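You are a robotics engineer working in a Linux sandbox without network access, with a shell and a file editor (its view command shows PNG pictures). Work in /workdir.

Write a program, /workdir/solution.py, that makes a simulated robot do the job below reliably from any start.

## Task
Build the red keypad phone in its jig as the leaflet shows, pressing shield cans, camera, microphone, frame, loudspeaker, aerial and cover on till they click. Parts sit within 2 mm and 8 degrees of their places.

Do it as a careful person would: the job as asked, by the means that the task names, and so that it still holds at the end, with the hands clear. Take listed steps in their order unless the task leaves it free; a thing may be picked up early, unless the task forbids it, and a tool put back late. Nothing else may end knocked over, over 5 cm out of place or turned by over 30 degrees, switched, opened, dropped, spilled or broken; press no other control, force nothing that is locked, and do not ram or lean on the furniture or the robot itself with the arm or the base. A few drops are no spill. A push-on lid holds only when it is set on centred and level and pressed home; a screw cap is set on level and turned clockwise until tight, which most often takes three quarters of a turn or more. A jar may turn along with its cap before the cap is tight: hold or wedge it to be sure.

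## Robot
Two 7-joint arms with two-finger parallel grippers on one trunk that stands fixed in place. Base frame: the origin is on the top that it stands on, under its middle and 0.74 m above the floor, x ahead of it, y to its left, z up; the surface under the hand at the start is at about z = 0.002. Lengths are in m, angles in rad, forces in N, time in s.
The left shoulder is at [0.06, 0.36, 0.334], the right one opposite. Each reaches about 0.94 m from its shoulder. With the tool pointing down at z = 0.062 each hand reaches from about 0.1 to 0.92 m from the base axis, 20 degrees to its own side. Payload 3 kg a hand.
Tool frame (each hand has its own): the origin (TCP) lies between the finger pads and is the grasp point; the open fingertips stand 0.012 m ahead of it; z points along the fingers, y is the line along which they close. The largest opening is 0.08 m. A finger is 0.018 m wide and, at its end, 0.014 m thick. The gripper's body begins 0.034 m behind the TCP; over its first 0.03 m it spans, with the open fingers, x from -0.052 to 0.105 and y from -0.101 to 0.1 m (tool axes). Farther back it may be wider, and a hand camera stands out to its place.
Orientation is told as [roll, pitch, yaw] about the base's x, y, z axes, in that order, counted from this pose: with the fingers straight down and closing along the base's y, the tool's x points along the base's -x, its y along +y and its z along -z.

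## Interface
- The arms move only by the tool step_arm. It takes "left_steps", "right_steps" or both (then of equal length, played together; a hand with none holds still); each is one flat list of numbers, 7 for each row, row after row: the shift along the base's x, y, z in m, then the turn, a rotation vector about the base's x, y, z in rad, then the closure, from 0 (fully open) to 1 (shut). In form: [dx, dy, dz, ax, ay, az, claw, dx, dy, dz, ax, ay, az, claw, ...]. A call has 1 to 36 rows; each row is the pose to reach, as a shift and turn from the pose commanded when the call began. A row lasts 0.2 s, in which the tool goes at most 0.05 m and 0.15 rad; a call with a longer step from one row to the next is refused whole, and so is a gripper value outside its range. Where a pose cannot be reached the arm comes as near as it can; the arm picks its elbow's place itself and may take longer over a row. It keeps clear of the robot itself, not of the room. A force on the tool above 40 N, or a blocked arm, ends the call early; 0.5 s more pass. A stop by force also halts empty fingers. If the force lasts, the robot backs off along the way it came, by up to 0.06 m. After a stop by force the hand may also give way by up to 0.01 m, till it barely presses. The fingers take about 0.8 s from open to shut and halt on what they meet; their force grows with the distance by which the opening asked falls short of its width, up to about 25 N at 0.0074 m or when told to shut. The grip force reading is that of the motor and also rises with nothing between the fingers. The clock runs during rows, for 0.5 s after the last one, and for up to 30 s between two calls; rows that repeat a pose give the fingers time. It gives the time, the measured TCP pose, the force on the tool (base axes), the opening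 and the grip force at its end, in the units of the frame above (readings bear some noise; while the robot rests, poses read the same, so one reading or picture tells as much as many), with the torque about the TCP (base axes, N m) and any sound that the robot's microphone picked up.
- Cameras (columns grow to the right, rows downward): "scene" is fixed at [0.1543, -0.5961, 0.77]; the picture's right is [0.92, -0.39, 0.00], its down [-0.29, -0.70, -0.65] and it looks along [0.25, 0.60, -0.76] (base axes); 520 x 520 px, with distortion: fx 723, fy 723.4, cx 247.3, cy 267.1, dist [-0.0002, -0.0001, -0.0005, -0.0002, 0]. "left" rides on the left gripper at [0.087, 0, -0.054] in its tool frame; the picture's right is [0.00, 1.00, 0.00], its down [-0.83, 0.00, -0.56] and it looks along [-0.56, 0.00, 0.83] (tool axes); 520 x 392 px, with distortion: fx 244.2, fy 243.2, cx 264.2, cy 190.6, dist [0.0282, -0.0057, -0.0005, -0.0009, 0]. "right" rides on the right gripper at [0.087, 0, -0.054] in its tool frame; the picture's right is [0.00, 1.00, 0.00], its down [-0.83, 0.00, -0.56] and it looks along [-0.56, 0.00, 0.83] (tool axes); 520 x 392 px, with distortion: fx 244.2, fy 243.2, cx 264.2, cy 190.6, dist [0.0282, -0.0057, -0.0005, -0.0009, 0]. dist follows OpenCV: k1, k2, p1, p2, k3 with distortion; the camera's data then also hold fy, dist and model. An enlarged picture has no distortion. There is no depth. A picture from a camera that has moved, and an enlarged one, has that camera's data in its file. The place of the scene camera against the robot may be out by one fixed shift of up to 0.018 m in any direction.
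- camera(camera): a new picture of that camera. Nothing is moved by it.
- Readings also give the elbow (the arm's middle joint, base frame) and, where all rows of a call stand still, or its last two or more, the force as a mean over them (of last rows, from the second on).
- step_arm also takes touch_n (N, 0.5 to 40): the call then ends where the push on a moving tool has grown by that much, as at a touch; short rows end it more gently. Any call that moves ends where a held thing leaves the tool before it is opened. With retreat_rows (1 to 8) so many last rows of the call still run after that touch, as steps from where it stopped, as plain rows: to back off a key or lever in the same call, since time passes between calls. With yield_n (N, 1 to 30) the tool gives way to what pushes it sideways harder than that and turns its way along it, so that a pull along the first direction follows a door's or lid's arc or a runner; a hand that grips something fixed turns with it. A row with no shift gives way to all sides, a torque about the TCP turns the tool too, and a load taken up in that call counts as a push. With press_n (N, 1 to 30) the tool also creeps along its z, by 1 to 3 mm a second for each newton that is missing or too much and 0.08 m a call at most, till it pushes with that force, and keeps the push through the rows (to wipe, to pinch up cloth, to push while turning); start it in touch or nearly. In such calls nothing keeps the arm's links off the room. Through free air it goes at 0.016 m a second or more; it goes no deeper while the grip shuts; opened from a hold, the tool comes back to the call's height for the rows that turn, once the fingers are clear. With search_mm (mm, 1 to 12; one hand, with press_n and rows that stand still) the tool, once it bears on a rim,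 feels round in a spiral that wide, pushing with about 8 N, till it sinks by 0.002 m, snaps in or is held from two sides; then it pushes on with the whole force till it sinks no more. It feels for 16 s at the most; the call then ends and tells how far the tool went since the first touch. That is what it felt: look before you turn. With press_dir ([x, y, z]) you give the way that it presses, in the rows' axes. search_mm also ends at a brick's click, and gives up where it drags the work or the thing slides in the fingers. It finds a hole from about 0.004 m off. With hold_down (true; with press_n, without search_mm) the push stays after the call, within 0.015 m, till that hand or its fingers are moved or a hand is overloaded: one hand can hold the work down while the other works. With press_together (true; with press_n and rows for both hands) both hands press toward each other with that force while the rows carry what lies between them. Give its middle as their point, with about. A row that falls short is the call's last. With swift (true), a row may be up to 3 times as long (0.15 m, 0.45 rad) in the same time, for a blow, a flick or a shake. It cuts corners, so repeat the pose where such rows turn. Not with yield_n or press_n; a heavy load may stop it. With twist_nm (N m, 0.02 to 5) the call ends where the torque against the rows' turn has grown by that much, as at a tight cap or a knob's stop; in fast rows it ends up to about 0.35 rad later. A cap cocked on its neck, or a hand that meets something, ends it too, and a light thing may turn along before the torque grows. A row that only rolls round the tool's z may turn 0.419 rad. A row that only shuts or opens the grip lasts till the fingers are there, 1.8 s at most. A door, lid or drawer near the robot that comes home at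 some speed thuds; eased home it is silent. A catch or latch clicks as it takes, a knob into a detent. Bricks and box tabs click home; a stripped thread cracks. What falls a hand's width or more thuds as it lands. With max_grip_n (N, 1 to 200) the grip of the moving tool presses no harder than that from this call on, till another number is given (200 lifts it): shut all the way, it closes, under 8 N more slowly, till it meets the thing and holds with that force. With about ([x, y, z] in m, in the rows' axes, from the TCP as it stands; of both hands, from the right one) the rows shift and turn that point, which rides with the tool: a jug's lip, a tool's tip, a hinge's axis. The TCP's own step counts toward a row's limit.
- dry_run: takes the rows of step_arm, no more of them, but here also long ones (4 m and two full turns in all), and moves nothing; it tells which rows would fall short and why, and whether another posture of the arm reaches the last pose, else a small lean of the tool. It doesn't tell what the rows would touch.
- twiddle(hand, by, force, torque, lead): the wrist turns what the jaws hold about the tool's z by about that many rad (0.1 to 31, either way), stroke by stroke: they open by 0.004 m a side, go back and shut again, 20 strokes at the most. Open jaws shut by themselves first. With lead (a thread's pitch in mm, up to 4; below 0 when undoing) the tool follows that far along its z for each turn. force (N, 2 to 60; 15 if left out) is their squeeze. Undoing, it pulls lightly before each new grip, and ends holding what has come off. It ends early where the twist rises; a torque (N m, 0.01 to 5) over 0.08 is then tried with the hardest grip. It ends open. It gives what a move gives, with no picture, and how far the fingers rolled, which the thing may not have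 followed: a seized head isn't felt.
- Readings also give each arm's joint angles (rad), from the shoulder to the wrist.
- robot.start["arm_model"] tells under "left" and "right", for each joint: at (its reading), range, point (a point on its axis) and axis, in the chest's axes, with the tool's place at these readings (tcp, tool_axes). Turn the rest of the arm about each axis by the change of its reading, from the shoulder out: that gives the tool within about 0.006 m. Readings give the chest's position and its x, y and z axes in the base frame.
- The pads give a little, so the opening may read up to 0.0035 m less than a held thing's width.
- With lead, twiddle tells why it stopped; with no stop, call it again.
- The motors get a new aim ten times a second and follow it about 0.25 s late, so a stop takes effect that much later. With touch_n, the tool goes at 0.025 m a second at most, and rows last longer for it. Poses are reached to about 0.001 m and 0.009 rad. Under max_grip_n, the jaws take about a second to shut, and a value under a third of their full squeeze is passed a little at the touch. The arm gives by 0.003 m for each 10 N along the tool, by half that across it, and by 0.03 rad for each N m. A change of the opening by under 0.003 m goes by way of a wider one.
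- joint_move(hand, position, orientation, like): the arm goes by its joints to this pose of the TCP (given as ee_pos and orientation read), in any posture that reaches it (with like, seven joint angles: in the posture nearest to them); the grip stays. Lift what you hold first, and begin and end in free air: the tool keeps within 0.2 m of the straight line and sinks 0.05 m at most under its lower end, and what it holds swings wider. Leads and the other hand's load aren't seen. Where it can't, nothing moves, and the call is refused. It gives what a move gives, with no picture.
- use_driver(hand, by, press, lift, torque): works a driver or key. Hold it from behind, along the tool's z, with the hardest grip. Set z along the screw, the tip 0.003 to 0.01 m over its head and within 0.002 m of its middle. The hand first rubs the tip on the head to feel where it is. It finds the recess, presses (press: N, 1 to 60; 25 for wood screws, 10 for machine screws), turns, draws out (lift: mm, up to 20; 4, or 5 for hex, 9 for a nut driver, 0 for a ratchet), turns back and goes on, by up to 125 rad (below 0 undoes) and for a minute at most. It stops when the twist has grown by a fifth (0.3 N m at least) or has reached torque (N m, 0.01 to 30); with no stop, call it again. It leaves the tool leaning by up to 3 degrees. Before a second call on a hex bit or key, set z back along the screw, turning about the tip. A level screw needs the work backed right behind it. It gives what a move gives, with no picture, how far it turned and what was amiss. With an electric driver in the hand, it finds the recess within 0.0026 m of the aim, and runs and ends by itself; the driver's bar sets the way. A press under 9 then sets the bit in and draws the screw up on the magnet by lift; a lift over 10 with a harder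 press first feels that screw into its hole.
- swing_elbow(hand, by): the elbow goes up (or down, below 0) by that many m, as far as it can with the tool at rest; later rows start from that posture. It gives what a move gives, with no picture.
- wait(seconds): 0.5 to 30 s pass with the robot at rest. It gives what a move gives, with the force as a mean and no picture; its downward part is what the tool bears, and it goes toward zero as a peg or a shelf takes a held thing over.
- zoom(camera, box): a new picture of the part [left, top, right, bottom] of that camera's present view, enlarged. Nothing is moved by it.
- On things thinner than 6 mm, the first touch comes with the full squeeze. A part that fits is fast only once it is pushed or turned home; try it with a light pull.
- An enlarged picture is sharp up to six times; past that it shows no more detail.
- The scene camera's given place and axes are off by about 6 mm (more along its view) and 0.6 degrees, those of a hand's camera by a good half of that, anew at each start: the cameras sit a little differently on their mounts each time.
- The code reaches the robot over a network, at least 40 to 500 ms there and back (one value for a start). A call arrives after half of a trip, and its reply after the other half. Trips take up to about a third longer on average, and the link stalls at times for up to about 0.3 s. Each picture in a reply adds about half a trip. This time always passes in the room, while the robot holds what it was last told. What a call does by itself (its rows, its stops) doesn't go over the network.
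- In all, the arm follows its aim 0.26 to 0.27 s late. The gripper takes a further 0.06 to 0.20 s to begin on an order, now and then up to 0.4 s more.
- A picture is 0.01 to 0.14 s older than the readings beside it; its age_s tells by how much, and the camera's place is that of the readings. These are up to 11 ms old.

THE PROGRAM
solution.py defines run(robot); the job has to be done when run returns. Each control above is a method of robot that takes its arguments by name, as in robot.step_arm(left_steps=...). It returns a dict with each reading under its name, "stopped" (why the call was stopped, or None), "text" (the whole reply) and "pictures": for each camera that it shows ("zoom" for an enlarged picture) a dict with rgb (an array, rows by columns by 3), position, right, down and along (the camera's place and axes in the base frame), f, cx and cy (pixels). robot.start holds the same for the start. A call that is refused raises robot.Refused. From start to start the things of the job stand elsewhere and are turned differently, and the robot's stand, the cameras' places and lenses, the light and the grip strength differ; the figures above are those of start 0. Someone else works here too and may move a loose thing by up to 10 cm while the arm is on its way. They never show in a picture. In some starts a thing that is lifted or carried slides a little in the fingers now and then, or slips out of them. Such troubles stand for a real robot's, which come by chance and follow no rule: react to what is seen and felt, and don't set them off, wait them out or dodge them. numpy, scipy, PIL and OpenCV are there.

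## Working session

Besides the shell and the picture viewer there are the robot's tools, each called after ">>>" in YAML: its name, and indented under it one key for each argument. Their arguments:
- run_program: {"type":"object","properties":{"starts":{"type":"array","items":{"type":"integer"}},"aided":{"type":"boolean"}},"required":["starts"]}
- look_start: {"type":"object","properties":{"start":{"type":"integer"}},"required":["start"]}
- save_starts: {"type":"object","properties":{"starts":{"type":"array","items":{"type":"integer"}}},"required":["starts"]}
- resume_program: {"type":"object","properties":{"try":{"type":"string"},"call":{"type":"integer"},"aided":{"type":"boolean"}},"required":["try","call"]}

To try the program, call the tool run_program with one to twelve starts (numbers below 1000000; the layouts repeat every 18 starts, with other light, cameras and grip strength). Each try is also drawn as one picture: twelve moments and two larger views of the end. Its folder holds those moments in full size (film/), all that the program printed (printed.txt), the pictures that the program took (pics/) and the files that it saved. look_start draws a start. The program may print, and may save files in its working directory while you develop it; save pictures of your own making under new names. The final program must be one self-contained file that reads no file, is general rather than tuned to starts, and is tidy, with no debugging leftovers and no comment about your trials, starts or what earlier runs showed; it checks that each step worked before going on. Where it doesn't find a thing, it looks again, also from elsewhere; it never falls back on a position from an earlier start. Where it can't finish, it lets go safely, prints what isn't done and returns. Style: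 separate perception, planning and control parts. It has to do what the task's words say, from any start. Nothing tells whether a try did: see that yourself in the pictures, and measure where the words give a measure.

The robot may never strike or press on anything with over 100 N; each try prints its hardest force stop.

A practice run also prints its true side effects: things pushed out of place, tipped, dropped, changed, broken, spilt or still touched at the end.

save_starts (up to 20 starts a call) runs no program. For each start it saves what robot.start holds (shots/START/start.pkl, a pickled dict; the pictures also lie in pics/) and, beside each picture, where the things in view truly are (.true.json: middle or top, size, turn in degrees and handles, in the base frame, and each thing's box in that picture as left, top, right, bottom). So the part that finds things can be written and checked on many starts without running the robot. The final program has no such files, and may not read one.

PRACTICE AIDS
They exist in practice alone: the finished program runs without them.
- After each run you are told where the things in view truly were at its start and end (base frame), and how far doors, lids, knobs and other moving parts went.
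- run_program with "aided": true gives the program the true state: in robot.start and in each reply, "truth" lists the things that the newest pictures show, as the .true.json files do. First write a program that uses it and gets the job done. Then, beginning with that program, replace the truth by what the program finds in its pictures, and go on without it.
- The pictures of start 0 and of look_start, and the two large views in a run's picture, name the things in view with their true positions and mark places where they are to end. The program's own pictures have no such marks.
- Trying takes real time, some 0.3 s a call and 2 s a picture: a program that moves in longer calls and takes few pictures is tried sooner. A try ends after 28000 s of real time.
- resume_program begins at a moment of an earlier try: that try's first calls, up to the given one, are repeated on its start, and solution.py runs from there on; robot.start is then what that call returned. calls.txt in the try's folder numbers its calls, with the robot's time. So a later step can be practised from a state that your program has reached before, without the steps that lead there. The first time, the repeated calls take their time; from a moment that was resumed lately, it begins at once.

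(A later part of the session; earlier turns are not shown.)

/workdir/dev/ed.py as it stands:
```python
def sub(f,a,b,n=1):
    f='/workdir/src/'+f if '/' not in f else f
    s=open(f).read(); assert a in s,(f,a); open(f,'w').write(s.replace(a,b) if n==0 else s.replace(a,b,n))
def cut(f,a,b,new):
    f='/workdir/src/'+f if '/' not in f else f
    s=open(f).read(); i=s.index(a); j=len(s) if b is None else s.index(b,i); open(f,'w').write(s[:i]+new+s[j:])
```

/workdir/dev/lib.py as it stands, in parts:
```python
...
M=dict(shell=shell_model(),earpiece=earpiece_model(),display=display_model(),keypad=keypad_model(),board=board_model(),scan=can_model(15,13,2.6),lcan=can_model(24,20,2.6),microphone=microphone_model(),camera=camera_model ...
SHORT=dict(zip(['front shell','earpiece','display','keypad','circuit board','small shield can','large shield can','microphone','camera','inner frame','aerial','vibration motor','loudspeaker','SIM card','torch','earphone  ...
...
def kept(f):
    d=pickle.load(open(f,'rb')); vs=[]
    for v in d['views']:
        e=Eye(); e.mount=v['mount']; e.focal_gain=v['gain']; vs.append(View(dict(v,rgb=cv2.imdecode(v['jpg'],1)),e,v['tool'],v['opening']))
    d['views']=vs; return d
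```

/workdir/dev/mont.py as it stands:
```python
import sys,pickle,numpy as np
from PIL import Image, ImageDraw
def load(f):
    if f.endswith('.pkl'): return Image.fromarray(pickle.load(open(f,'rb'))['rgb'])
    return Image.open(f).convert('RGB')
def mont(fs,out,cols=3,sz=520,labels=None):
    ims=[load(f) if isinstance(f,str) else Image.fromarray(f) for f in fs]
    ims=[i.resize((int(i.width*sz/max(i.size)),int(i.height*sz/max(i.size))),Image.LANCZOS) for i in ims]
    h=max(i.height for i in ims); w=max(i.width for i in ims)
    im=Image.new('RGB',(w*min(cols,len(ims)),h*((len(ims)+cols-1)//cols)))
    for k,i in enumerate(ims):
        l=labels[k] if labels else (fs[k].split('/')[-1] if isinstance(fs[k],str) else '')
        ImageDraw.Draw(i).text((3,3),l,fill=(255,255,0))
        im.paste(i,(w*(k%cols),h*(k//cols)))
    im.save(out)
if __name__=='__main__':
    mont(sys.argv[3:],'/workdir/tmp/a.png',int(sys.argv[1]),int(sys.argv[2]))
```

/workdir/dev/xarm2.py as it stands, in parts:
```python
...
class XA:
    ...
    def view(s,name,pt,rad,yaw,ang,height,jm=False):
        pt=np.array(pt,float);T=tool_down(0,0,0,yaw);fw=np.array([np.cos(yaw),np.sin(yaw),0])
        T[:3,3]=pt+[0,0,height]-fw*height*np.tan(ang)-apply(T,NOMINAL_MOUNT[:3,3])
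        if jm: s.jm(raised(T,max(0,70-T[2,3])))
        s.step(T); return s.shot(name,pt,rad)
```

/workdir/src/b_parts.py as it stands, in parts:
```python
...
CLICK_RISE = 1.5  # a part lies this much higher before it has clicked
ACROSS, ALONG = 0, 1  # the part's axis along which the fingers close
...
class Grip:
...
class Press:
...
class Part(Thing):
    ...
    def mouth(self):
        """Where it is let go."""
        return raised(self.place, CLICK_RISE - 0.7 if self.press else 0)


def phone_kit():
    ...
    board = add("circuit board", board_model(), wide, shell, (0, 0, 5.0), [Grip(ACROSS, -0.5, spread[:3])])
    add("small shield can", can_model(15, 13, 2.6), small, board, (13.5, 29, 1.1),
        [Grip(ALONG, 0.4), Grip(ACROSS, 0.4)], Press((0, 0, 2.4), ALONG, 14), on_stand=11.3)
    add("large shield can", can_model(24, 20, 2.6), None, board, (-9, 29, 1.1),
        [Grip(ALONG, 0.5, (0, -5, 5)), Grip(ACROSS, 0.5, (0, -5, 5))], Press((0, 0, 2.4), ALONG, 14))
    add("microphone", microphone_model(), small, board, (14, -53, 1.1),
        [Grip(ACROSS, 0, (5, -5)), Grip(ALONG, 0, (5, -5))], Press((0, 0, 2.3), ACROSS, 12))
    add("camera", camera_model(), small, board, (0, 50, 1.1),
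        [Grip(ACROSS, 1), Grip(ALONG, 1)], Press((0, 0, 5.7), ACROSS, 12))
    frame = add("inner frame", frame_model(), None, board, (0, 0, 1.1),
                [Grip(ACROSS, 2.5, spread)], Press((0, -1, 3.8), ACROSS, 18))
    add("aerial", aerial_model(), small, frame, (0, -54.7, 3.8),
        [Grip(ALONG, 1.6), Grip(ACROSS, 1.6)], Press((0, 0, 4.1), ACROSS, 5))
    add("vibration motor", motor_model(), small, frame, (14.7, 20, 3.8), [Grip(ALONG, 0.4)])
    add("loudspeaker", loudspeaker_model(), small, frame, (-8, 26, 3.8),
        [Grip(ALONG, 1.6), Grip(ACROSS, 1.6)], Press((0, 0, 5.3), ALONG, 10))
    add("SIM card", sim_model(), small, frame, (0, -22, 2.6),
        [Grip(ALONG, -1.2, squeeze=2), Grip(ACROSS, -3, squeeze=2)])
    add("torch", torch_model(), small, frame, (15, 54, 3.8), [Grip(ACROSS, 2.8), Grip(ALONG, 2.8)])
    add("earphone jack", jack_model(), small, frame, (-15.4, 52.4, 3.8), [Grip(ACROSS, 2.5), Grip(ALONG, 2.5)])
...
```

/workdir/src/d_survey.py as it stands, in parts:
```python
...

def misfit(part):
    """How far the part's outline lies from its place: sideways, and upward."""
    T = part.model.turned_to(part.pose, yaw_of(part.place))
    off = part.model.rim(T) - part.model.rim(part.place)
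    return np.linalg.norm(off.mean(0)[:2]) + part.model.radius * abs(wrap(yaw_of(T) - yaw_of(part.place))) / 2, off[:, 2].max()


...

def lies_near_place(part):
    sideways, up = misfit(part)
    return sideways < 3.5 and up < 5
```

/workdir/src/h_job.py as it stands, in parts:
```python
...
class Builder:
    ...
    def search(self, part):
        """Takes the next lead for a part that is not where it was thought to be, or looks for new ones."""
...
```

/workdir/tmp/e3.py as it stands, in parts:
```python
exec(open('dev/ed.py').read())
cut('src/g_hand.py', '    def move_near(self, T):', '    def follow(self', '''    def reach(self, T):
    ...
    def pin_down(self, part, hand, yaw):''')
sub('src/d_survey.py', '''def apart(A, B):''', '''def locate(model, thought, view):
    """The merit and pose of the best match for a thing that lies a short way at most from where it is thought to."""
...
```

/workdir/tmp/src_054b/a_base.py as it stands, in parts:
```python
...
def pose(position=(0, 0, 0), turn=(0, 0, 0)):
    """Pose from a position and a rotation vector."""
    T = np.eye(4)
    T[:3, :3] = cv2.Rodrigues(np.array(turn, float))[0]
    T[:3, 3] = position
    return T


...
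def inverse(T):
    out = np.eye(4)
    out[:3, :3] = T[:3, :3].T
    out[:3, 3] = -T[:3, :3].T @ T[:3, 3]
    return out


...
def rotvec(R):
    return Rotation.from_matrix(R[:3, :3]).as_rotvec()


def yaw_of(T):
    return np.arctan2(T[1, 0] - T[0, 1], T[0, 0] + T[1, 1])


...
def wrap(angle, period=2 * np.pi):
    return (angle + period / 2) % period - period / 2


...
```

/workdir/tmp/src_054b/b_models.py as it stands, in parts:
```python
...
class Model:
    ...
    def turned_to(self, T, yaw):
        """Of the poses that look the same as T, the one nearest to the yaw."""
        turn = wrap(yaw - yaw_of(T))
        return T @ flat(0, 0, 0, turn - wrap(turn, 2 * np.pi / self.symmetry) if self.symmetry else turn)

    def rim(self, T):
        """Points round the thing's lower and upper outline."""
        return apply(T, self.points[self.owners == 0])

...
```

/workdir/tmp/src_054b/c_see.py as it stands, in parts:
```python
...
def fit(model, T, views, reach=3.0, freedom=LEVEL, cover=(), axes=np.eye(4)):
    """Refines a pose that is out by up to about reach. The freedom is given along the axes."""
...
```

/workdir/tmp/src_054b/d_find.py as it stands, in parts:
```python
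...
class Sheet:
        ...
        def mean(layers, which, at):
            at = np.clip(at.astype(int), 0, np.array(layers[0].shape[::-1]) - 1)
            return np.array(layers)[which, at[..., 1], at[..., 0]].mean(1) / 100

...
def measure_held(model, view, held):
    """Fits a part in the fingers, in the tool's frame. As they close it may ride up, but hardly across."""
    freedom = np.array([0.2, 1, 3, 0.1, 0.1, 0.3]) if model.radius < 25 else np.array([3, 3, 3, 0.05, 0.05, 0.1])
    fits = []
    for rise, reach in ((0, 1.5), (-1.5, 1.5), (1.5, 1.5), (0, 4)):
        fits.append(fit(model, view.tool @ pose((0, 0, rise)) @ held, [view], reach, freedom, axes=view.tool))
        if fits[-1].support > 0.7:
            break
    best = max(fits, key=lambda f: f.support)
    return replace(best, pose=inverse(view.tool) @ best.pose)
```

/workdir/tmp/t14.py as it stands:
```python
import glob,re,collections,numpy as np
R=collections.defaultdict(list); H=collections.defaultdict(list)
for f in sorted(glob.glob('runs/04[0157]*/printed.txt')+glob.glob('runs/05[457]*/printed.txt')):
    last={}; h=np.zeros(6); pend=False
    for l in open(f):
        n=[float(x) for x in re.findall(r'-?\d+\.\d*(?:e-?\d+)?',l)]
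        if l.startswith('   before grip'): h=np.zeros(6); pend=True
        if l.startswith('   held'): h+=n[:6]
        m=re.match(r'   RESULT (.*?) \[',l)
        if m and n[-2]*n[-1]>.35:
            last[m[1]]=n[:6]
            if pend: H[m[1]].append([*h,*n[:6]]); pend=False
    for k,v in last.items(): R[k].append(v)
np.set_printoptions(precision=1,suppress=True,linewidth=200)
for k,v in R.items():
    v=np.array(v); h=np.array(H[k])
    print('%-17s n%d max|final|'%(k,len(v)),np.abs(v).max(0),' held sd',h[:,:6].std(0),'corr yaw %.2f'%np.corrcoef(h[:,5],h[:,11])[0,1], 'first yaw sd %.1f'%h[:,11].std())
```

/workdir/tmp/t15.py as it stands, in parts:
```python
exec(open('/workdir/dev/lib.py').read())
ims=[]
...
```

```bash
cd /workdir; python tmp/t14.py; sed -n 200,360p src/f_task.py
```

```text
front shell       n41 max|final| [0.7 0.9 0.6 0.3 0.8 0.7]  held sd [0.3 0.4 0.5 0.3 0.4 0.4] corr yaw -0.00 first yaw sd 0.2
earpiece          n40 max|final| [0.4 0.8 0.6 2.  1.1 2.2]  held sd [0.3 0.  0.6 1.4 4.3 0.9] corr yaw -0.16 first yaw sd 0.8
display           n39 max|final| [0.3 0.4 0.6 0.5 0.3 0.7]  held sd [0.3 0.4 0.4 0.7 0.6 0.3] corr yaw 0.11 first yaw sd 0.2
keypad            n37 max|final| [0.7 0.8 0.7 0.5 0.8 1. ]  held sd [0.6 0.4 0.4 0.8 1.1 0.2] corr yaw 0.37 first yaw sd 0.3
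circuit board     n36 max|final| [1.2 1.4 0.5 0.6 0.7 0.6]  held sd [0.2 0.7 0.5 0.5 0.4 0.5] corr yaw 0.15 first yaw sd 0.2
small shield can  n36 max|final| [0.2 0.2 0.3 0.6 0.9 1.6]  held sd [0.  0.4 0.3 4.1 0.2 0.3] corr yaw -0.41 first yaw sd 0.4
large shield can  n32 max|final| [0.1 0.3 0.2 0.3 0.6 0.8]  held sd [0.1 0.2 0.2 0.6 0.5 0.2] corr yaw -0.03 first yaw sd 0.2
microphone        n31 max|final| [ 0.2  0.3  0.6  5.9  3.8 18.6]  held sd [0.3 0.1 0.6 2.3 6.5 4.8] corr yaw -0.67 first yaw sd 6.0
camera            n31 max|final| [ 0.7  1.4  0.5  2.6  1.3 13.5]  held sd [0.4 0.2 0.4 2.8 2.1 6.1] corr yaw -0.34 first yaw sd 4.1
inner frame       n30 max|final| [0.7 1.1 0.6 0.6 0.5 0.6]  held sd [0.3 0.4 0.4 0.2 0.1 0.1] corr yaw 0.06 first yaw sd 0.2
aerial            n30 max|final| [0.4 1.4 5.  5.  0.5 2.8]  held sd [0.2 0.2 0.3 1.  1.7 1.2] corr yaw -0.91 first yaw sd 1.1
vibration motor   n30 max|final| [0.5 0.4 0.7 0.7 0.5 0. ]  held sd [0.  0.3 0.4 3.1 1.  0. ] corr yaw nan first yaw sd 0.0
loudspeaker       n30 max|final| [0.2 0.2 0.3 0.6 0.4 0. ]  held sd [0.1 0.3 0.4 1.6 0.7 0. ] corr yaw nan first yaw sd 0.0
SIM card          n30 max|final| [  1.    1.3   2.1   6.2   4.6 179.3]  held sd [0.1 0.2 0.3 1.7 2.2 1. ] corr yaw -0.49 first yaw sd 0.9
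torch             n27 max|final| [0.4 1.2 0.8 1.3 1.3 4.1]  held sd [0.3 0.1 0.3 2.  2.1 3. ] corr yaw -0.67 first yaw sd 2.1
earphone jack     n27 max|final| [0.6 1.1 0.9 1.7 1.5 1.8]  held sd [0.3 0.  0.3 1.9 1.5 1.3] corr yaw -0.60 first yaw sd 0.6
battery           n27 max|final| [0.5 1.  0.9 0.9 0.8 0.6]  held sd [0.4 0.6 0.4 0.5 0.3 0.3] corr yaw -0.51 first yaw sd 0.2
back cover        n27 max|final| [0.7 0.8 1.9 1.3 0.4 1. ]  held sd [0.2 0.5 0.3 0.4 0.3 0.3] corr yaw -0.27 first yaw sd 0.3
    """
    options = []
    for hand, eighth, lean in itertools.product(hands, range(8), (0, -0.3)):
        yaw = eighth * np.pi / 4 + (np.pi / 2 if axis == ACROSS else 0)
        cost = hand.reluctance + abs(wrap(yaw_of(spot) + yaw - hand.yaw)) / 3 - 12 * lean + 8 * bool(eighth % 4)
        T = leaned(spot @ tool_down(0, 0, TIP + 1.2, yaw), lean, inset=0)
        if eighth % 4 == 0 or depth_in(things, ground, apply(T, finger_points(0, 0))) < -0.7:
            options.append((cost, hand, hover(T), T))
    return cheapest(options)


def from_base(hands, T):
    """The level way to T from the nearest arm's base."""
    return min(((T[:3, 3] - hand.planner.kinematics.shoulder) * [1, 1, 0] for hand in hands), key=np.linalg.norm)


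def drift(part, aim, along):
    """The way that a part goes when a finger pushes it along a line through the aim: square to the side that is met."""
    model = part.model
    met = np.argmin(unit((model.rim(part.pose) - aim) * [1, 1, 0]) @ along)
    return -part.pose[:3, :3] @ model.normals[model.owners == 0][met]


def raking(part, hands, things, ground):
    """For a part that lies too near an arm's base: a hand, and its way to set one of the open fingers beside the part.

    Closing the fingers then pushes the part away from the base.
    """
    middle, foot = part.pose[:3, 3], part.model.rim(raised(part.pose, 0.8))
    sweep, options = finger_points(part.model.size[:2].max(), FULL_OPENING)[::3], []
    away = unit(from_base(hands, part.pose))
    for turn, outward in itertools.product(np.radians(range(-72, 73, 12)), (0, 2, 4)):
        aim, along = middle + outward * away, apply(flat(0, 0, 0, turn), away)
        way, spot = drift(part, aim, along), aim + along * (((foot - aim) @ along).min() - 2)
        if way @ away > 0 and all(depth_in(things, ground, foot + gone * unit(way + along)) < 0 for gone in (10, 20, 32)):
            for side, lean in itertools.product((-1, 1), (0, -0.3, 0.6, 0.8, 0.86)):
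                T = tool_down(*spot + (TIP + 1.5) * UP, np.arctan2(along[1], along[0]) - side * np.pi / 2)
                T = leaned(T, lean, inset=0) @ pose((0, side * FULL_OPENING / 2, 0))
                outside = shifted(T, RAKE_RUN_UP * away + 3 * UP)
                if all(depth_in(things, ground, apply(there, sweep)) < -1 for there in (T, outside)):
                    cost = abs(lean) + 3 * abs(turn) - 3 * way @ along + outward
                    options += [(cost + hand.reluctance, hand, hover(outside), outside, T) for hand in hands]
    return cheapest(options)


def hauling(tray, stands, away, hands, things, ground):
    """For drawing a tray away from an arm's base by one of its empty pedestals: a hand with its way there, and the shift."""
    rim = tray.model.rim(raised(tray.pose, -3))
    others = [(model, T) for model, T in things if not covers(tray.model, tray.pose, T[:3, 3], -10)]
    for turn in (0, 0.4, -0.4, 0.8, -0.8):
        shift = HAUL * apply(flat(0, 0, 0, turn), away)
        if all(depth_in(others, ground, rim + share * shift) < 0 and hands[0].planner.is_open(rim + share * shift)
               for share in (0.6, 1.2)):
            grips = [at_height(T @ tool_down(0, 0, 0, yaw), TRAY_TOP + 2 + TIP) for _, T in stands for yaw in np.arange(4) * np.pi / 2]
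            return cheapest([(hand.reluctance + apart(T, tray.pose) / 20, hand, hover(T), T) for T in grips for hand in hands
                             if hand.planner.effort([shifted(T, shift)]) < 15]), shift
    return None, None


def free_places(part, near, things, ground, room):
    """Poses on the bare blue mat with room for the part and the fingers, the nearest first."""
    bare = ground.blue_mat & (room.distance(ground.points) > 15)
    for model, T in things:
        bare &= ~covers(model, T, ground.points, 3)
    half = part.model.size[:2] / 2 + np.where(part.model.size[:2] < 80, 22, 4)
    patch = np.mgrid[-1:1:13j, -1:1:13j, 0:1].reshape(3, -1).T * [*half, 0]
    spots = ground.points[::6, ::6][bare[::6, ::6]]
    for spot in spots[np.argsort(np.linalg.norm(spots - near[:3, 3], axis=1))]:
        for turn in (0, np.pi / 2, -np.pi / 2, np.pi):
            T = flat(*spot, yaw_of(near) + turn)
            if bare[ground.cell_of(apply(T, patch))].all():
                yield T


# ======================================================================================
# Planning: where to look from, and where to wait
# ======================================================================================

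STATION_HEIGHT = 340.0
STATIONS = [(130, -30), (130, 250), (-70, 250), (-70, -310), (130, -310), (-70, -30)]  # from the jig's middle


def camera_at(position, yaw, pitch=0.0):
    T = flat(0, 0, 0, yaw) @ pose(turn=(0, pitch, 0)) @ FINGERS_DOWN
    return shifted(T, position - apply(T, NOMINAL_MOUNT[:3, 3]))


def cheapest(options):
    """Of (cost, hand, tool poses...) options, the hand and poses that are best once the arm's effort is added."""
    best, bound = None, np.inf
    for cost, hand, *poses in sorted(options, key=lambda option: option[0]):
        if cost < bound:
            cost += hand.planner.effort(poses)
            if cost < bound:
                best, bound = (hand, *poses), cost
    return best


def station(hands, x, y):
    """A hand and its pose for a wide look down on the spot."""
    options = []
    for hand, dx, yaw in itertools.product(hands, (0, 30, -40), (0, -0.45, 0.45)):
        T = camera_at(np.array([x + dx, y, STATION_HEIGHT]), yaw, 0.42)
        far = np.linalg.norm(T[:2, 3] - hand.planner.kinematics.shoulder[:2])
        options.append((abs(dx) / 30 + 2 * abs(yaw) + min(hand.reluctance, 1) + far / 300, hand, T))
    return cheapest(options)


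def vantage(hand, point, yaw, height, slant, unlike=None):
    """A pose from which the camera sees the point from about this height and angle to the vertical.

    The line of sight differs from that of the view named unlike.
    """
    options = []
    for turn, lower, tip, pitch, aside in itertools.product(
            (0, -0.5, 0.5, -1, 1, -1.6, 1.6, -2.3, 2.3, np.pi), (0, 0.2, -0.3), (0, -0.2, 0.25), (0, 0.3, 0.55, -0.2),
            (0, -0.55, 0.55) if slant < 0.4 else (0,)):
        sight = apply(flat(0, 0, 0, yaw + turn), (-np.tan(slant + tip), aside, 1))
        T = camera_at(point + height * (1 - lower) * sight, yaw + turn, pitch)
        if (T[2, 3] > TRAVEL_HEIGHT - 1 and 0.1 < slant + tip + pitch < 1.05
                and (unlike is None or unit(sight) @ unit(unlike.camera[:3, 3] - point) < 0.93)):
            options.append((2 * abs(turn) + 8 * (abs(lower) + abs(tip) + abs(pitch) + abs(aside)), hand, T))
    best = cheapest(options)


def calibration_poses(hand, jig):
    """Near and far looks at the jig from many sides."""
    towards = jig.pose[:3, 3] - hand.planner.kinematics.shoulder
    poses = []
    for i, turn in enumerate(np.linspace(-2.5, 2.5, 11)):
        yaw = np.arctan2(towards[1], towards[0]) + turn
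        for height, slant in [(205, 0.17), (115, 0.65)][::1 if i % 2 else -1] + [(150, 0.85)]:
            back = np.array([np.cos(yaw), np.sin(yaw), 0]) * np.tan(slant)
            T = camera_at(jig.pose[:3, 3] + height * (UP - back), yaw)
            if hand.planner.effort([T]) < 7.5:
                poses.append(T)
                break
    return poses


def parking(hand, work):
    """A pose and a posture to wait in, which leave the other arm room over the place of work."""
    planner, options = hand.planner, []
    x, y, _ = planner.kinematics.shoulder
    column = np.array([[(*work, z, 60) for z in (100, 200, 300)]])
    for angle, height in itertools.product(np.radians([60, 45, 30, 15, 0, -15]), (430, 600)):
        T = tool_down(x + 320 * np.cos(angle), y + np.sign(y) * 320 * np.sin(angle), height, np.sign(y) * angle)
        q, cost = planner.postures(T)
        if len(q):
            crowding = np.maximum(120 - gaps(planner.body(q[cost.argmin()])[0][:, None], column), 0).sum()
            options.append((cost.min() - 2 * angle + height / 500 + crowding / 30, T, q[cost.argmin()]))
    return min(options, key=lambda option: option[0])[1:]

numpy/lib/_function_base_impl.py:3065: RuntimeWarning: invalid value encountered in divide
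  c /= stddev[:, None]
numpy/lib/_function_base_impl.py:3066: RuntimeWarning: invalid value encountered in divide
  c /= stddev[None, :]
```

```bash
cd /workdir; cat >> tmp/t14.py <<'E'
for k in ('camera','torch'):
    print(k); print(np.array(H[k])[:,[0,2,3,4,5,8,11]])
E
python tmp/t14.py 2>/dev/null | tail -64 | head -36
```

```text
earphone jack     n27 max|final| [0.6 1.1 0.9 1.7 1.5 1.8]  held sd [0.3 0.  0.3 1.9 1.5 1.3] corr yaw -0.60 first yaw sd 0.6
battery           n27 max|final| [0.5 1.  0.9 0.9 0.8 0.6]  held sd [0.4 0.6 0.4 0.5 0.3 0.3] corr yaw -0.51 first yaw sd 0.2
back cover        n27 max|final| [0.7 0.8 1.9 1.3 0.4 1. ]  held sd [0.2 0.5 0.3 0.4 0.3 0.3] corr yaw -0.27 first yaw sd 0.3
camera
[[ -0.6   0.6   1.4   1.9   0.1   1.6   0.9]
 [  0.    1.3  -3.6  -0.6   3.2   0.2  -2. ]
 [  0.2   0.8  -0.8   2.2 -14.7   1.4  -5.4]
 [  0.5   0.9  -1.4  -2.8  -1.8   0.1   1.8]
 [  0.    1.1  -0.6   1.4   2.1   1.2  -0.6]
 [  0.1   0.7  -0.1   2.9  11.4   1.4   6.1]
 [ -0.7   1.2  -2.2  -2.   -1.2   1.7   2.2]
 [  0.8   0.5   2.8  -1.7  -0.6   0.5   0.4]
 [  0.2   0.6   0.2   1.4  -8.4   1.6  -4.5]
 [  0.9   1.2  -2.3   1.8  -1.2   0.3   1.1]
 [ -0.3   0.7  -0.8  -1.4  18.1   2.2 -15.9]
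 [  0.    0.2  -0.1  -1.5   0.3   0.    0.3]
 [  0.    0.6   1.    0.5   6.5   1.   -6.5]
 [  0.7   0.3   3.9   1.2  -0.2   0.8   0.4]
 [  0.    0.4   2.6  -0.7   1.1   1.3  -0.8]
 [ -0.1   0.7  -1.4   4.3  -2.9   0.5   1.1]
 [  0.2   0.7  -2.    2.   -1.1  -0.1   0.3]
 [  0.3   0.4   0.1  -2.3   1.1   0.4  -0.6]
 [  0.7  -0.1  -0.2  -0.4   0.6   3.2  -0.4]
 [  0.8   0.9   7.4   2.4  -2.4   1.   -4.3]
 [  0.6  -0.5   1.    0.5  -0.7   1.2   0.8]
 [  0.8   0.8   0.4  -2.8  13.2   1.3 -10.9]
 [  0.2   0.9  -4.   -4.9   4.    0.7  -2.5]
 [  0.1   0.5  -3.8   2.1   1.8   1.   -1.4]
 [  0.3   0.2   0.    3.6  -2.3   1.1   3.2]
 [  0.2   0.6   6.5  -0.6  -0.7   0.4   0.4]
 [  0.4   0.9  -1.3  -2.    0.3   1.    0.4]
 [ -0.3   0.1   0.8  -0.  -10.6   1.1  -4.5]
 [ -0.2   0.9  -5.    1.9  -2.4   0.5   1.7]
 [ -0.2  -0.2  -3.9  -0.1  -2.6   3.4   0.8]
 [  0.    0.7   1.5   1.7   1.7   0.2  -2.2]]
torch
```

```bash
cd /workdir; cat > tmp/t16.py <<'E'
exec(open('/workdir/dev/lib.py').read())
import re
def mh(model, view, held, fr):
    freedom=np.array(fr); fits=[]
    for rise, reach in ((0, 1.5), (-1.5, 1.5), (1.5, 1.5), (0, 4)):
        fits.append(fit(model, view.tool @ pose((0, 0, rise)) @ held, [view], reach, freedom, axes=view.tool))
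        if fits[-1].support > 0.7: break
    best = max(fits, key=lambda f: f.support)
    return replace(best, pose=inverse(view.tool) @ best.pose)
name=sys.argv[1]; m=M[SHORT[name]]; tag=name.replace(' ','_'); out=[]
FR=[[.2,1,3,.1,.1,.3],[.2,1,3,.2,.1,.02],[.2,1,3,.3,.1,.01]]
for d in sorted(glob.glob('runs/04[0157]_*')+glob.glob('runs/05[457]_*')):
    fs=sorted(glob.glob(d+f'/*_held_{tag}.pkl'))
    if len(fs)<2: continue
    t=open(d+'/printed.txt').read(); r=re.search(r'   RESULT '+name+r' (.*)',t)
    if not r: continue
    n=[float(x) for x in re.findall(r'-?\d+\.\d*',r[1])]
    a,b=kept(fs[0]),kept(fs[1])
    true=np.degrees(rotvec(inverse(a['held'])@b['result']))[2]+n[5]
    row=[true,a['views'][0].opening]
    for fr in FR:
        h1=mh(m,a['views'][0],a['held'],fr); h2=mh(m,b['views'][0],h1.pose,fr)
        e=np.degrees(rotvec(inverse(a['held'])@h2.pose)); row+=[true-e[2],h2.support]
    out.append(row); print(d[5:],np.array(row))
print(np.sqrt(np.mean(np.array(out)[:,[0,2,4,6]]**2,0)))
E
python tmp/t16.py camera; python tmp/t16.py microphone
```

```text
040_start12 [0.91 7.2  0.36 0.66 0.82 0.67 0.88 0.67]
040_start15 [ 1.26  7.3  -1.9   0.71  1.19  0.73  1.35  0.73]
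040_start3 [-20.14   7.8  -21.23   0.63 -20.48   0.64 -20.15   0.67]
041_start2 [0.03 7.4  1.81 0.66 0.06 0.66 0.04 0.67]
041_start5 [ 1.53  7.6  -0.55  0.68  1.37  0.68  1.48  0.68]
041_start6 [17.47  7.5  14.81  0.65 17.61  0.66 17.54  0.66]
041_start8 [0.92 7.5  2.31 0.68 0.86 0.67 0.9  0.67]
041_start9 [-0.28  7.6   1.17  0.71 -0.    0.7  -0.18  0.7 ]
045_start1 [-13.     7.6   -4.63   0.67 -13.     0.65 -13.     0.65]
045_start10 [-0.05  7.6   1.2   0.68  0.28  0.69  0.05  0.69]
045_start11 [ 2.15  7.4  -3.26  0.7   2.43  0.7   2.24  0.7 ]
045_start5 [0.54 7.3  0.36 0.7  0.58 0.7  0.55 0.7 ]
047_start13 [-0.06  7.4   1.41  0.7   0.06  0.7  -0.06  0.7 ]
047_start16 [ 0.17  7.5   0.43  0.73 -0.06  0.67  0.07  0.67]
047_start17 [ 0.32  7.5  -0.8   0.69  0.07  0.69  0.22  0.69]
047_start4 [-1.68  7.9   1.17  0.7  -1.46  0.7  -1.56  0.7 ]
047_start6 [-0.89  7.9  -2.02  0.69 -0.9   0.69 -0.87  0.69]
054_start14 [ 0.51  7.5  -0.63  0.65  0.28  0.67  0.44  0.67]
054_start18 [0.16 7.6  0.51 0.69 0.01 0.67 0.15 0.67]
054_start19 [-6.81  7.4  -6.04  0.73 -6.62  0.65 -6.77  0.65]
054_start20 [0.13 7.6  0.77 0.68 0.27 0.69 0.14 0.69]
054_start22 [2.22 7.2  5.34 0.75 2.39 0.69 2.38 0.69]
054_start25 [ 1.38  7.8  -0.73  0.69  1.14  0.69  1.32  0.68]
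055_start23 [ 0.39  7.4  -1.4   0.72  0.13  0.72  0.34  0.72]
055_start24 [0.98 7.8  3.37 0.69 1.12 0.71 1.04 0.7 ]
055_start40 [-0.23  7.3   1.14  0.71  0.11  0.7  -0.05  0.7 ]
055_start43 [0.78 7.6  0.47 0.7  0.72 0.7  0.77 0.7 ]
057_start27 [-15.09   7.5   -4.93   0.7  -15.23   0.71 -15.11   0.7 ]
057_start39 [-0.71  7.7   2.4   0.67 -0.5   0.7  -0.61  0.69]
057_start48 [-1.78  7.6   0.72  0.73 -1.51  0.7  -1.72  0.69]
057_start61 [-0.46  7.5  -2.21  0.69 -0.53  0.71 -0.39  0.7 ]
[6.17 5.21 6.22 6.18]
040_start12 [1.1  6.2  9.15 0.79 1.12 0.78 1.09 0.78]
040_start15 [-6.03  6.5  -3.6   0.72 -6.12  0.73 -6.11  0.73]
040_start3 [-0.3   6.6   2.73  0.79 -0.23  0.79 -0.27  0.79]
041_start2 [ 1.87  6.1  -2.31  0.79  1.97  0.81  1.92  0.81]
041_start5 [0.84 6.1  4.85 0.89 0.93 0.88 0.85 0.87]
041_start6 [ 1.35  6.4  10.12  0.7   1.36  0.7   1.32  0.7 ]
041_start8 [-1.41  6.5  -1.94  0.73 -1.34  0.73 -1.38  0.73]
041_start9 [ 1.17  6.1  11.05  0.72  1.03  0.59  1.05  0.59]
045_start1 [-0.79  6.3  -5.87  0.86 -0.88  0.87 -0.81  0.87]
045_start10 [ 0.68  6.6  -6.29  0.84  0.27  0.79  0.54  0.78]
045_start11 [-0.96  6.3   5.82  0.81 -0.85  0.8  -0.94  0.79]
045_start5 [3.64 6.2  2.91 0.87 3.59 0.87 3.68 0.87]
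047_start13 [0.2  6.   2.19 0.79 0.26 0.79 0.22 0.79]
047_start16 [ 0.98  6.3  -3.95  0.86  1.1   0.85  1.21  0.85]
047_start17 [ 1.06  6.2  -1.84  0.86  0.89  0.81  0.95  0.82]
047_start4 [ 0.29  6.2  -1.31  0.89  0.06  0.85  0.12  0.86]
047_start6 [1.8  6.3  4.59 0.79 1.82 0.8  1.8  0.8 ]
054_start14 [-1.1   6.6   2.67  0.83 -0.84  0.83 -1.03  0.83]
054_start18 [2.19 6.5  3.05 0.82 2.27 0.82 2.22 0.82]
054_start19 [2.24 6.1  0.31 0.85 2.24 0.86 2.27 0.86]
054_start20 [9.48 6.2  7.45 0.86 9.36 0.89 9.48 0.88]
054_start22 [ 2.89  6.2  11.86  0.86  0.58  0.86  0.47  0.87]
054_start25 [0.19 6.2  4.67 0.87 0.2  0.85 0.06 0.85]
055_start23 [ 1.64  6.4  -0.05  0.81  1.64  0.76  1.65  0.76]
055_start24 [-0.66  6.6  -1.77  0.78 -0.69  0.78 -0.67  0.78]
055_start40 [ 1.15  6.   -1.88  0.91  6.06  0.87  6.33  0.87]
055_start43 [ 1.36  6.2  10.85  0.82  1.34  0.78  1.34  0.76]
057_start27 [ 1.74  6.7  -4.68  0.82  1.82  0.83  1.85  0.82]
057_start39 [2.68 6.4  9.35 0.72 2.68 0.76 2.59 0.76]
057_start48 [23.35  6.2  20.29  0.86 23.26  0.85 23.35  0.85]
057_start61 [ 3.02  6.2  10.57  0.81  2.99  0.78  3.01  0.78]
[4.91 6.99 4.98 5.01]
```

```bash
cd /workdir; grep -H "RESULT aerial" runs/04[0157]_*/printed.txt runs/05[457]_*/printed.txt | awk '{print}' | sed 's/printed.txt:   RESULT aerial//' | cut -c6-140 | tail -60
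```

```text
040_start12/ [0.23 0.   1.63] [1.86 0.   1.32] misfit 0.47 1.78 sup 0.78 like 0.99
040_start12/ [0.   0.34 0.88] [1.32 0.03 1.22] misfit 0.51 0.98 sup 0.78 like 0.99
040_start15/ [0.13 0.42 1.74] [0.32 0.5  0.07] misfit 0.44 1.94 sup 0.77 like 0.99
040_start15/ [-0.02  0.39  0.77] [-0.21 -0.13  0.09] misfit 0.42 0.83 sup 0.67 like 0.97
040_start3/ [-0.11  0.36  1.88] [-0.22 -0.63 -0.48] misfit 0.47 2.11 sup 0.70 like 0.94
040_start3/ [-0.06  0.22  1.11] [-0.76  0.14 -0.24] misfit 0.30 1.22 sup 0.64 like 0.94
041_start2/ [-0.48  0.21  1.72] [-0.79 -0.62 -0.19] misfit 0.59 1.99 sup 0.74 like 0.93
041_start2/ [-0.05  0.46  0.6 ] [ 1.27 -0.24 -0.27] misfit 0.47 0.78 sup 0.72 like 0.95
041_start5/ [1.09 0.17 0.7 ] [-0.73 -0.05  0.11] misfit 1.12 0.77 sup 0.68 like 0.96
041_start5/ [-0.04  0.21  0.83] [0.08 0.08 1.32] misfit 0.44 0.86 sup 0.72 like 0.99
041_start6/ [-0.33  0.1   1.81] [-1.25 -1.22  0.17] misfit 0.43 2.31 sup 0.69 like 0.97
041_start6/ [0.09 0.3  0.88] [-0.67  0.17  0.13] misfit 0.36 0.98 sup 0.75 like 0.99
041_start8/ [0.28 0.38 1.8 ] [-0.93  0.79 -0.11] misfit 0.53 2.14 sup 0.78 like 1.00
041_start8/ [0.15 0.43 1.02] [-0.04 -0.06 -0.08] misfit 0.47 1.05 sup 0.76 like 1.00
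041_start9/ [-0.01  0.21  2.11] [-1.38 -0.76  0.13] misfit 0.28 2.47 sup 0.72 like 0.97
041_start9/ [0.05 0.42 0.91] [1.28 0.12 0.16] misfit 0.41 1.05 sup 0.77 like 1.00
045_start1/ [0.2  0.22 1.96] [-1.42 -0.65 -0.36] misfit 0.39 2.29 sup 0.71 like 0.97
045_start1/ [-0.05  0.26  0.75] [ 0.25 -0.06 -0.44] misfit 0.33 0.79 sup 0.69 like 0.98
045_start10/ [-1.62  0.32  0.56] [-0.34  0.26 -0.45] misfit 1.73 0.68 sup 0.66 like 0.95
045_start10/ [0.07 0.38 1.05] [-0.28  0.07 -0.49] misfit 0.48 1.10 sup 0.77 like 1.00
045_start11/ [0.14 0.23 1.74] [-0.19 -0.63 -0.06] misfit 0.27 1.97 sup 0.75 like 0.97
045_start11/ [-0.11 -0.98 -5.02] [-4.95 -0.02  0.03] misfit 0.82 -4.62 sup 0.67 like 0.93
045_start5/ [0.25 0.43 1.99] [0.44 0.88 0.16] misfit 0.53 2.32 sup 0.75 like 1.00
045_start5/ [-0.11  0.37  0.5 ] [-0.14 -0.25  0.12] misfit 0.42 0.60 sup 0.71 like 0.99
047_start13/ [-1.15 -0.12  2.99] [-1.42  1.31 -0.04] misfit 1.11 3.54 sup 0.70 like 0.96
047_start13/ [-0.08  0.34  0.72] [-0.26 -0.11  0.  ] misfit 0.36 0.77 sup 0.71 like 0.98
047_start16/ [0.34 0.37 1.89] [-0.71 -0.89 -0.2 ] misfit 0.54 2.25 sup 0.76 like 0.94
047_start16/ [-0.06  0.11  0.85] [ 0.63 -0.05 -0.19] misfit 0.14 0.92 sup 0.70 like 0.94
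047_start17/ [0.17 0.21 1.84] [ 1.37 -0.9   0.19] misfit 0.25 2.25 sup 0.74 like 0.96
047_start17/ [0.15 0.24 0.95] [-1.18 -0.08  0.27] misfit 0.36 1.06 sup 0.74 like 0.98
047_start4/ [0.1  0.42 2.01] [ 0.84  0.06 -3.2 ] misfit 0.97 2.10 sup 0.79 like 0.99
047_start4/ [0.09 0.37 1.01] [ 0.38  0.15 -2.48] misfit 0.81 1.10 sup 0.77 like 0.99
047_start6/ [-0.25  0.2   1.81] [-1.26 -0.82 -0.16] misfit 0.40 2.19 sup 0.72 like 0.96
047_start6/ [0.1  0.39 1.08] [ 0.04 -0.26 -0.02] misfit 0.40 1.17 sup 0.75 like 0.99
054_start14/ [0.98 0.18 0.81] [-0.24  0.14  0.05] misfit 1.01 0.88 sup 0.68 like 0.96
054_start14/ [-0.09  0.32  0.44] [ 0.21 -0.02  0.19] misfit 0.36 0.46 sup 0.72 like 0.99
054_start18/ [-0.16  0.42  1.84] [0.67 1.   0.4 ] misfit 0.48 2.23 sup 0.76 like 1.00
054_start18/ [-0.05  0.4   0.87] [-0.45 -0.03  0.5 ] misfit 0.50 0.91 sup 0.70 like 0.99
054_start19/ [ 0.48 -0.12  2.24] [-0.81 -0.74 -0.19] misfit 0.50 2.56 sup 0.68 like 0.96
054_start19/ [-0.13  0.31  0.59] [ 0.1  -0.02 -0.19] misfit 0.36 0.61 sup 0.71 like 0.99
054_start20/ [0.09 0.28 1.85] [ 1.61 -0.17 -3.04] misfit 0.78 2.02 sup 0.76 like 0.95
054_start20/ [0.09 0.21 0.72] [ 1.28 -0.09 -2.35] misfit 0.60 0.84 sup 0.76 like 0.96
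054_start22/ [0.08 0.4  2.02] [ 0.74  0.15 -3.61] misfit 1.03 2.13 sup 0.77 like 1.00
054_start22/ [-0.08  0.43  0.93] [ 0.65  0.25 -2.75] misfit 0.90 1.07 sup 0.77 like 1.00
054_start25/ [-0.29 -0.11  1.43] [ 2.31 -0.5   1.16] misfit 0.57 1.78 sup 0.74 like 0.99
054_start25/ [-0.04  0.01  0.32] [-0.33 -0.52  1.05] misfit 0.25 0.52 sup 0.76 like 1.00
055_start23/ [0.56 0.33 1.65] [ 0.73  0.54 -0.2 ] misfit 0.69 1.88 sup 0.75 like 1.00
055_start23/ [-0.03  0.43  0.72] [ 0.28 -0.08 -0.3 ] misfit 0.47 0.77 sup 0.68 like 0.99
055_start24/ [-0.05  0.64  1.9 ] [-1.11  0.71  0.07] misfit 0.69 2.23 sup 0.75 like 0.97
055_start24/ [0.16 0.33 0.96] [-0.62 -0.39  0.21] misfit 0.42 1.14 sup 0.76 like 0.99
055_start40/ [0.33 0.08 2.01] [ 0.79  0.11 -0.86] misfit 0.49 2.11 sup 0.78 like 0.98
055_start40/ [0.06 0.32 0.7 ] [ 0.48  0.07 -0.89] misfit 0.47 0.77 sup 0.77 like 0.97
057_start27/ [-0.23  0.55  1.9 ] [ 0.67  0.94 -0.1 ] misfit 0.58 2.27 sup 0.74 like 0.96
057_start27/ [0.4  1.39 1.79] [ 0.4   0.09 -0.02] misfit 1.43 1.85 sup 0.73 like 0.97
057_start39/ [-0.16  0.53  1.83] [-0.26  0.75 -0.37] misfit 0.62 2.11 sup 0.75 like 0.99
057_start39/ [-0.1   0.42  0.88] [ 0.41 -0.16 -0.32] misfit 0.48 0.96 sup 0.68 like 0.98
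057_start48/ [0.16 0.27 1.74] [ 2.22 -0.25 -1.94] misfit 0.59 1.99 sup 0.74 like 0.98
057_start48/ [-0.02  0.23  0.67] [ 1.3  -0.24 -1.74] misfit 0.50 0.84 sup 0.76 like 0.99
057_start61/ [-0.38  0.2   1.76] [ 2.33 -0.56 -2.15] misfit 0.80 2.10 sup 0.75 like 0.99
057_start61/ [0.04 0.15 0.48] [ 1.4  -0.47 -1.7 ] misfit 0.41 0.73 sup 0.77 like 1.00
```

```bash
cd /workdir; cp -r src tmp/src_057; cat > tmp/e1.py <<'E'
exec(open('dev/ed.py').read())
sub('src/d_find.py','''As they close it may ride up, but hardly across."""
    freedom = np.array([0.2, 1, 3, 0.1, 0.1, 0.3]) if''','''As they close it may ride up and roll, but hardly slide or twist."""
    freedom = np.array([0.2, 1, 3, 0.2, 0.1, 0.02]) if''')
sub('src/b_parts.py','[Grip(ACROSS, 1), Grip(ALONG, 1)], Press((0, 0, 5.7)','[Grip(ACROSS, 1, (5, -5)), Grip(ALONG, 1, (5, -5))], Press((0, 0, 5.7)')
sub('src/b_parts.py','(0, -54.7, 3.8),','(0, -54.4, 4.4),')
cut('src/d_survey.py','def misfit(part):','def lies_near_place(part):','''def twist(part):
    return abs(wrap(yaw_of(part.model.turned_to(part.pose, yaw_of(part.place))) - yaw_of(part.place)))


def misfit(part):
    """How far the part's outline lies from its place: sideways, and upward."""
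    off = part.model.rim(part.model.turned_to(part.pose, yaw_of(part.place))) - part.model.rim(part.place)
    return np.linalg.norm(off.mean(0)[:2]) + part.model.radius * twist(part) / 2, off[:, 2].max()


def would_click_askew(part):
    return part.press and not part.clicked and twist(part) > 0.085 + 0.003 * part.tries


def lies_in_place(part):
    """Whether the part is in its pocket, or, if it has yet to click, in the pocket's mouth."""
    sideways, up = misfit(part)
    if part.press:
        return sideways < (3.0 if part.clicked else 1.7) and up < CLICK_RISE + 1.4 and not would_click_askew(part)
    return max(sideways, up) < 1.2 + 0.25 * min(part.nudges, 2)


''')
sub('src/d_survey.py','return sideways < 3.5 and up < 5','return sideways < 3.5 and up < 5 and not would_click_askew(part)')
E
cat dev/ed.py; python tmp/e1.py; tail -32 src/d_survey.py; sed -n 75,135p src/b_models.py
```

```text
def sub(f,a,b,n=1):
    f='/workdir/src/'+f if '/' not in f else f
    s=open(f).read(); assert a in s,(f,a); open(f,'w').write(s.replace(a,b) if n==0 else s.replace(a,b,n))
def cut(f,a,b,new):
    f='/workdir/src/'+f if '/' not in f else f
    s=open(f).read(); i=s.index(a); j=len(s) if b is None else s.index(b,i); open(f,'w').write(s[:i]+new+s[j:])

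    def heights_under(self, part, T):
        return depths_in(self.things(but=[part]), self.ground, part.model.rim(T) * [1, 1, 0])


def twist(part):
    return abs(wrap(yaw_of(part.model.turned_to(part.pose, yaw_of(part.place))) - yaw_of(part.place)))


def misfit(part):
    """How far the part's outline lies from its place: sideways, and upward."""
    off = part.model.rim(part.model.turned_to(part.pose, yaw_of(part.place))) - part.model.rim(part.place)
    return np.linalg.norm(off.mean(0)[:2]) + part.model.radius * twist(part) / 2, off[:, 2].max()


def would_click_askew(part):
    return part.press and not part.clicked and twist(part) > 0.085 + 0.003 * part.tries


def lies_in_place(part):
    """Whether the part is in its pocket, or, if it has yet to click, in the pocket's mouth."""
    sideways, up = misfit(part)
    if part.press:
        return sideways < (3.0 if part.clicked else 1.7) and up < CLICK_RISE + 1.4 and not would_click_askew(part)
    return max(sideways, up) < 1.2 + 0.25 * min(part.nudges, 2)


def lies_near_place(part):
    sideways, up = misfit(part)
    return sideways < 3.5 and up < 5 and not would_click_askew(part)


            count = int(max(12, along[-1] / np.clip(self.radius / 14, 0.5, 2.5)))
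            at = (np.arange(count) + 0.5) * along[-1] / count
            side = np.searchsorted(along, at) - 1
            tangent = unit(ring[side + 1] - ring[side])
            xy = ring[side] + tangent * (at - along[side])[:, None]
            normal = np.c_[tangent[:, 1], -tangent[:, 0]]
            inner, outer = self.label_at(xy - 0.35 * normal), self.label_at(xy + 0.35 * normal)
            contrast = self.colours[i] - self.colours[outer]
            signed = self.known[i] & self.known[outer] & (np.linalg.norm(contrast, axis=1) > 0.4)
            contrast = unit(contrast) * signed[:, None]
            keep = (inner == i) & (outer < i)
            for z in [patch.lip or patch.z] + ([] if patch.foot is None else [patch.foot]):
                rows = np.c_[xy, np.full(count, z), normal, np.zeros(count), contrast, np.full(count, i)]
                samples.append(rows[keep])
        samples = np.vstack(samples)
        return samples[:, :3], samples[:, 3:6], samples[:, 6:9], samples[:, 9].astype(int)

    def _face_samples(self):
        step = self.radius / 22
        xy = np.mgrid[-self.radius:self.radius:step, -self.radius:self.radius:step].reshape(2, -1).T
        labels = self.label_at(xy)
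        keep = self.known[labels]
        for shift in ((1, 0), (0, 1), (-1, 0), (0, -1)):
            keep &= self.label_at(xy + np.array(shift) * max(0.4, step / 3)) == labels
        return np.c_[xy, self.heights[labels]][keep], labels[keep]

    def _template(self):
        """A few edge points with their normals, and a few face points with their colours, for a coarse search."""
        def spread(chosen, count):
            chosen = np.flatnonzero(chosen)
            return chosen[np.unique(np.linspace(0, len(chosen) - 1, count).astype(int))] if len(chosen) else chosen

        upper = np.array([self.patches[i].foot != z for i, z in zip(self.owners, self.points[:, 2])])
        broad = np.array([np.ptp(p.outline, axis=0).min() > self.radius / 20 + 0.45 for p in self.patches])
        marked = (self.contrasts.any(1) | ~self.known[self.owners]) & broad[self.owners]
        edges = np.r_[spread(upper & (self.owners == 0), 36), spread(upper & marked, 24)]
        shades, shade_of = np.unique(self.colours[self.face_owners], axis=0, return_inverse=True)
        shares = np.sqrt(np.bincount(shade_of.ravel()))
        faces = np.concatenate([spread(shade_of.ravel() == i, round(24 * share / shares.sum()))
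                                for i, share in enumerate(shares)])
        return self.points[edges], self.normals[edges], self.face_points[faces], shades, shade_of.ravel()[faces]

    def turned_to(self, T, yaw):
        """Of the poses that look the same as T, the one nearest to the yaw."""
        turn = wrap(yaw - yaw_of(T))
        return T @ flat(0, 0, 0, turn - wrap(turn, 2 * np.pi / self.symmetry) if self.symmetry else turn)

    def rim(self, T):
        """Points round the thing's lower and upper outline."""
        return apply(T, self.points[self.owners == 0])

    def hides(self, points, eye):
        """Whether the thing stands between the points and the eye; all in its own frame."""
        rays = eye - points
        rises = np.array([0.5, 1.0, 1.7, 2.6, 3.8, 5.5, 8.0])[:, None, None]
        probes = points + rays / np.maximum(rays[:, 2:], 1.0) * rises
        return np.any(self.height_at(probes) > probes[..., 2] + 0.3, axis=0)


RED, BLACK, GOLD, STEEL = (125, 42, 38), (48, 50, 52), (185, 152, 78), (180, 178, 168)
GREEN, WHITE, CHIP = (46, 92, 72), (188, 188, 178), (40, 42, 40)
```

```bash
cd /workdir; for f in runs/0[345]*_start*/printed.txt; do awk -v f=$(basename $(dirname $f)) '/^== /{p=$0; sub(/ clock.*/,"",p)} /stopped.*left the tool/{print f,p,$(NF-1),$NF; w=1; next} w&&/ -- try/{print "        ->",$0; w=0}' $f; done; ls -d runs/0[345]*_start* | wc -l
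```

```text
040_start1 == earpiece 168 joint_move
040_start1 == earpiece measured one
        ->  -- try earpiece true [370  20  15] yaw -91.0 tilt 0 call 170 real 256
040_start14 == display 217 joint_move
040_start14 == display measured one
        ->  -- try display true [348  99   4] yaw 108.0 tilt 180 call 217 real 290
040_start15 == front shell 136 joint_move
040_start15 == front shell measured one
        ->  -- try front shell true [301  77  19] yaw -89.0 tilt 2 call 138 real 232
041_start7 == front shell 135 joint_move
041_start7 == front shell measured one
        ->  -- try front shell true [427 498  12] yaw -47.0 tilt 5 call 137 real 203
041_start9 == large shield can 373 joint_move
041_start9 == large shield can measured one
        ->  -- try large shield can true [404  31   9] yaw 178.0 tilt 28 call 375 real 368
045_start10 == battery 897 joint_move
045_start10 == battery measured one
        ->  -- try battery true [202 -19   5] yaw -91.0 tilt 3 call 899 real 803
045_start7 == front shell 142 joint_move
045_start7 == front shell measured one
        ->  -- try front shell true [441 476  13] yaw -84.0 tilt 7 call 144 real 241
047_start7 == front shell 141 joint_move
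047_start7 == front shell measured one
        ->  -- try front shell true [390 500  16] yaw -9.0 tilt 6 call 143 real 239
047_start7 == display 254 joint_move
047_start7 == display measured one
        ->  -- try display true [293 512   4] yaw -104.0 tilt 0 call 256 real 350
054_start14 == inner frame 599 joint_move
054_start14 == inner frame measured one
        ->  -- try inner frame true [446 138   5] yaw 173.0 tilt 0 call 601 real 709
054_start14 == battery 999 joint_move
054_start14 == battery measured one
        ->  -- try battery true [301  14  28] yaw -84.0 tilt 1 call 1001 real 1085
054_start22 == keypad 328 joint_move
054_start22 == keypad measured one
        ->  -- try keypad true [235 395  22] yaw -90.0 tilt 7 call 330 real 584
054_start25 == keypad 277 joint_move
054_start25 == keypad measured one
        ->  -- try keypad true [189 513  13] yaw -110.0 tilt 14 call 279 real 676
057_start26 == circuit board 285 joint_move
057_start26 == circuit board measured one
        ->  -- try circuit board true [310  76  11] yaw -90.0 tilt 17 call 287 real 337
82
```

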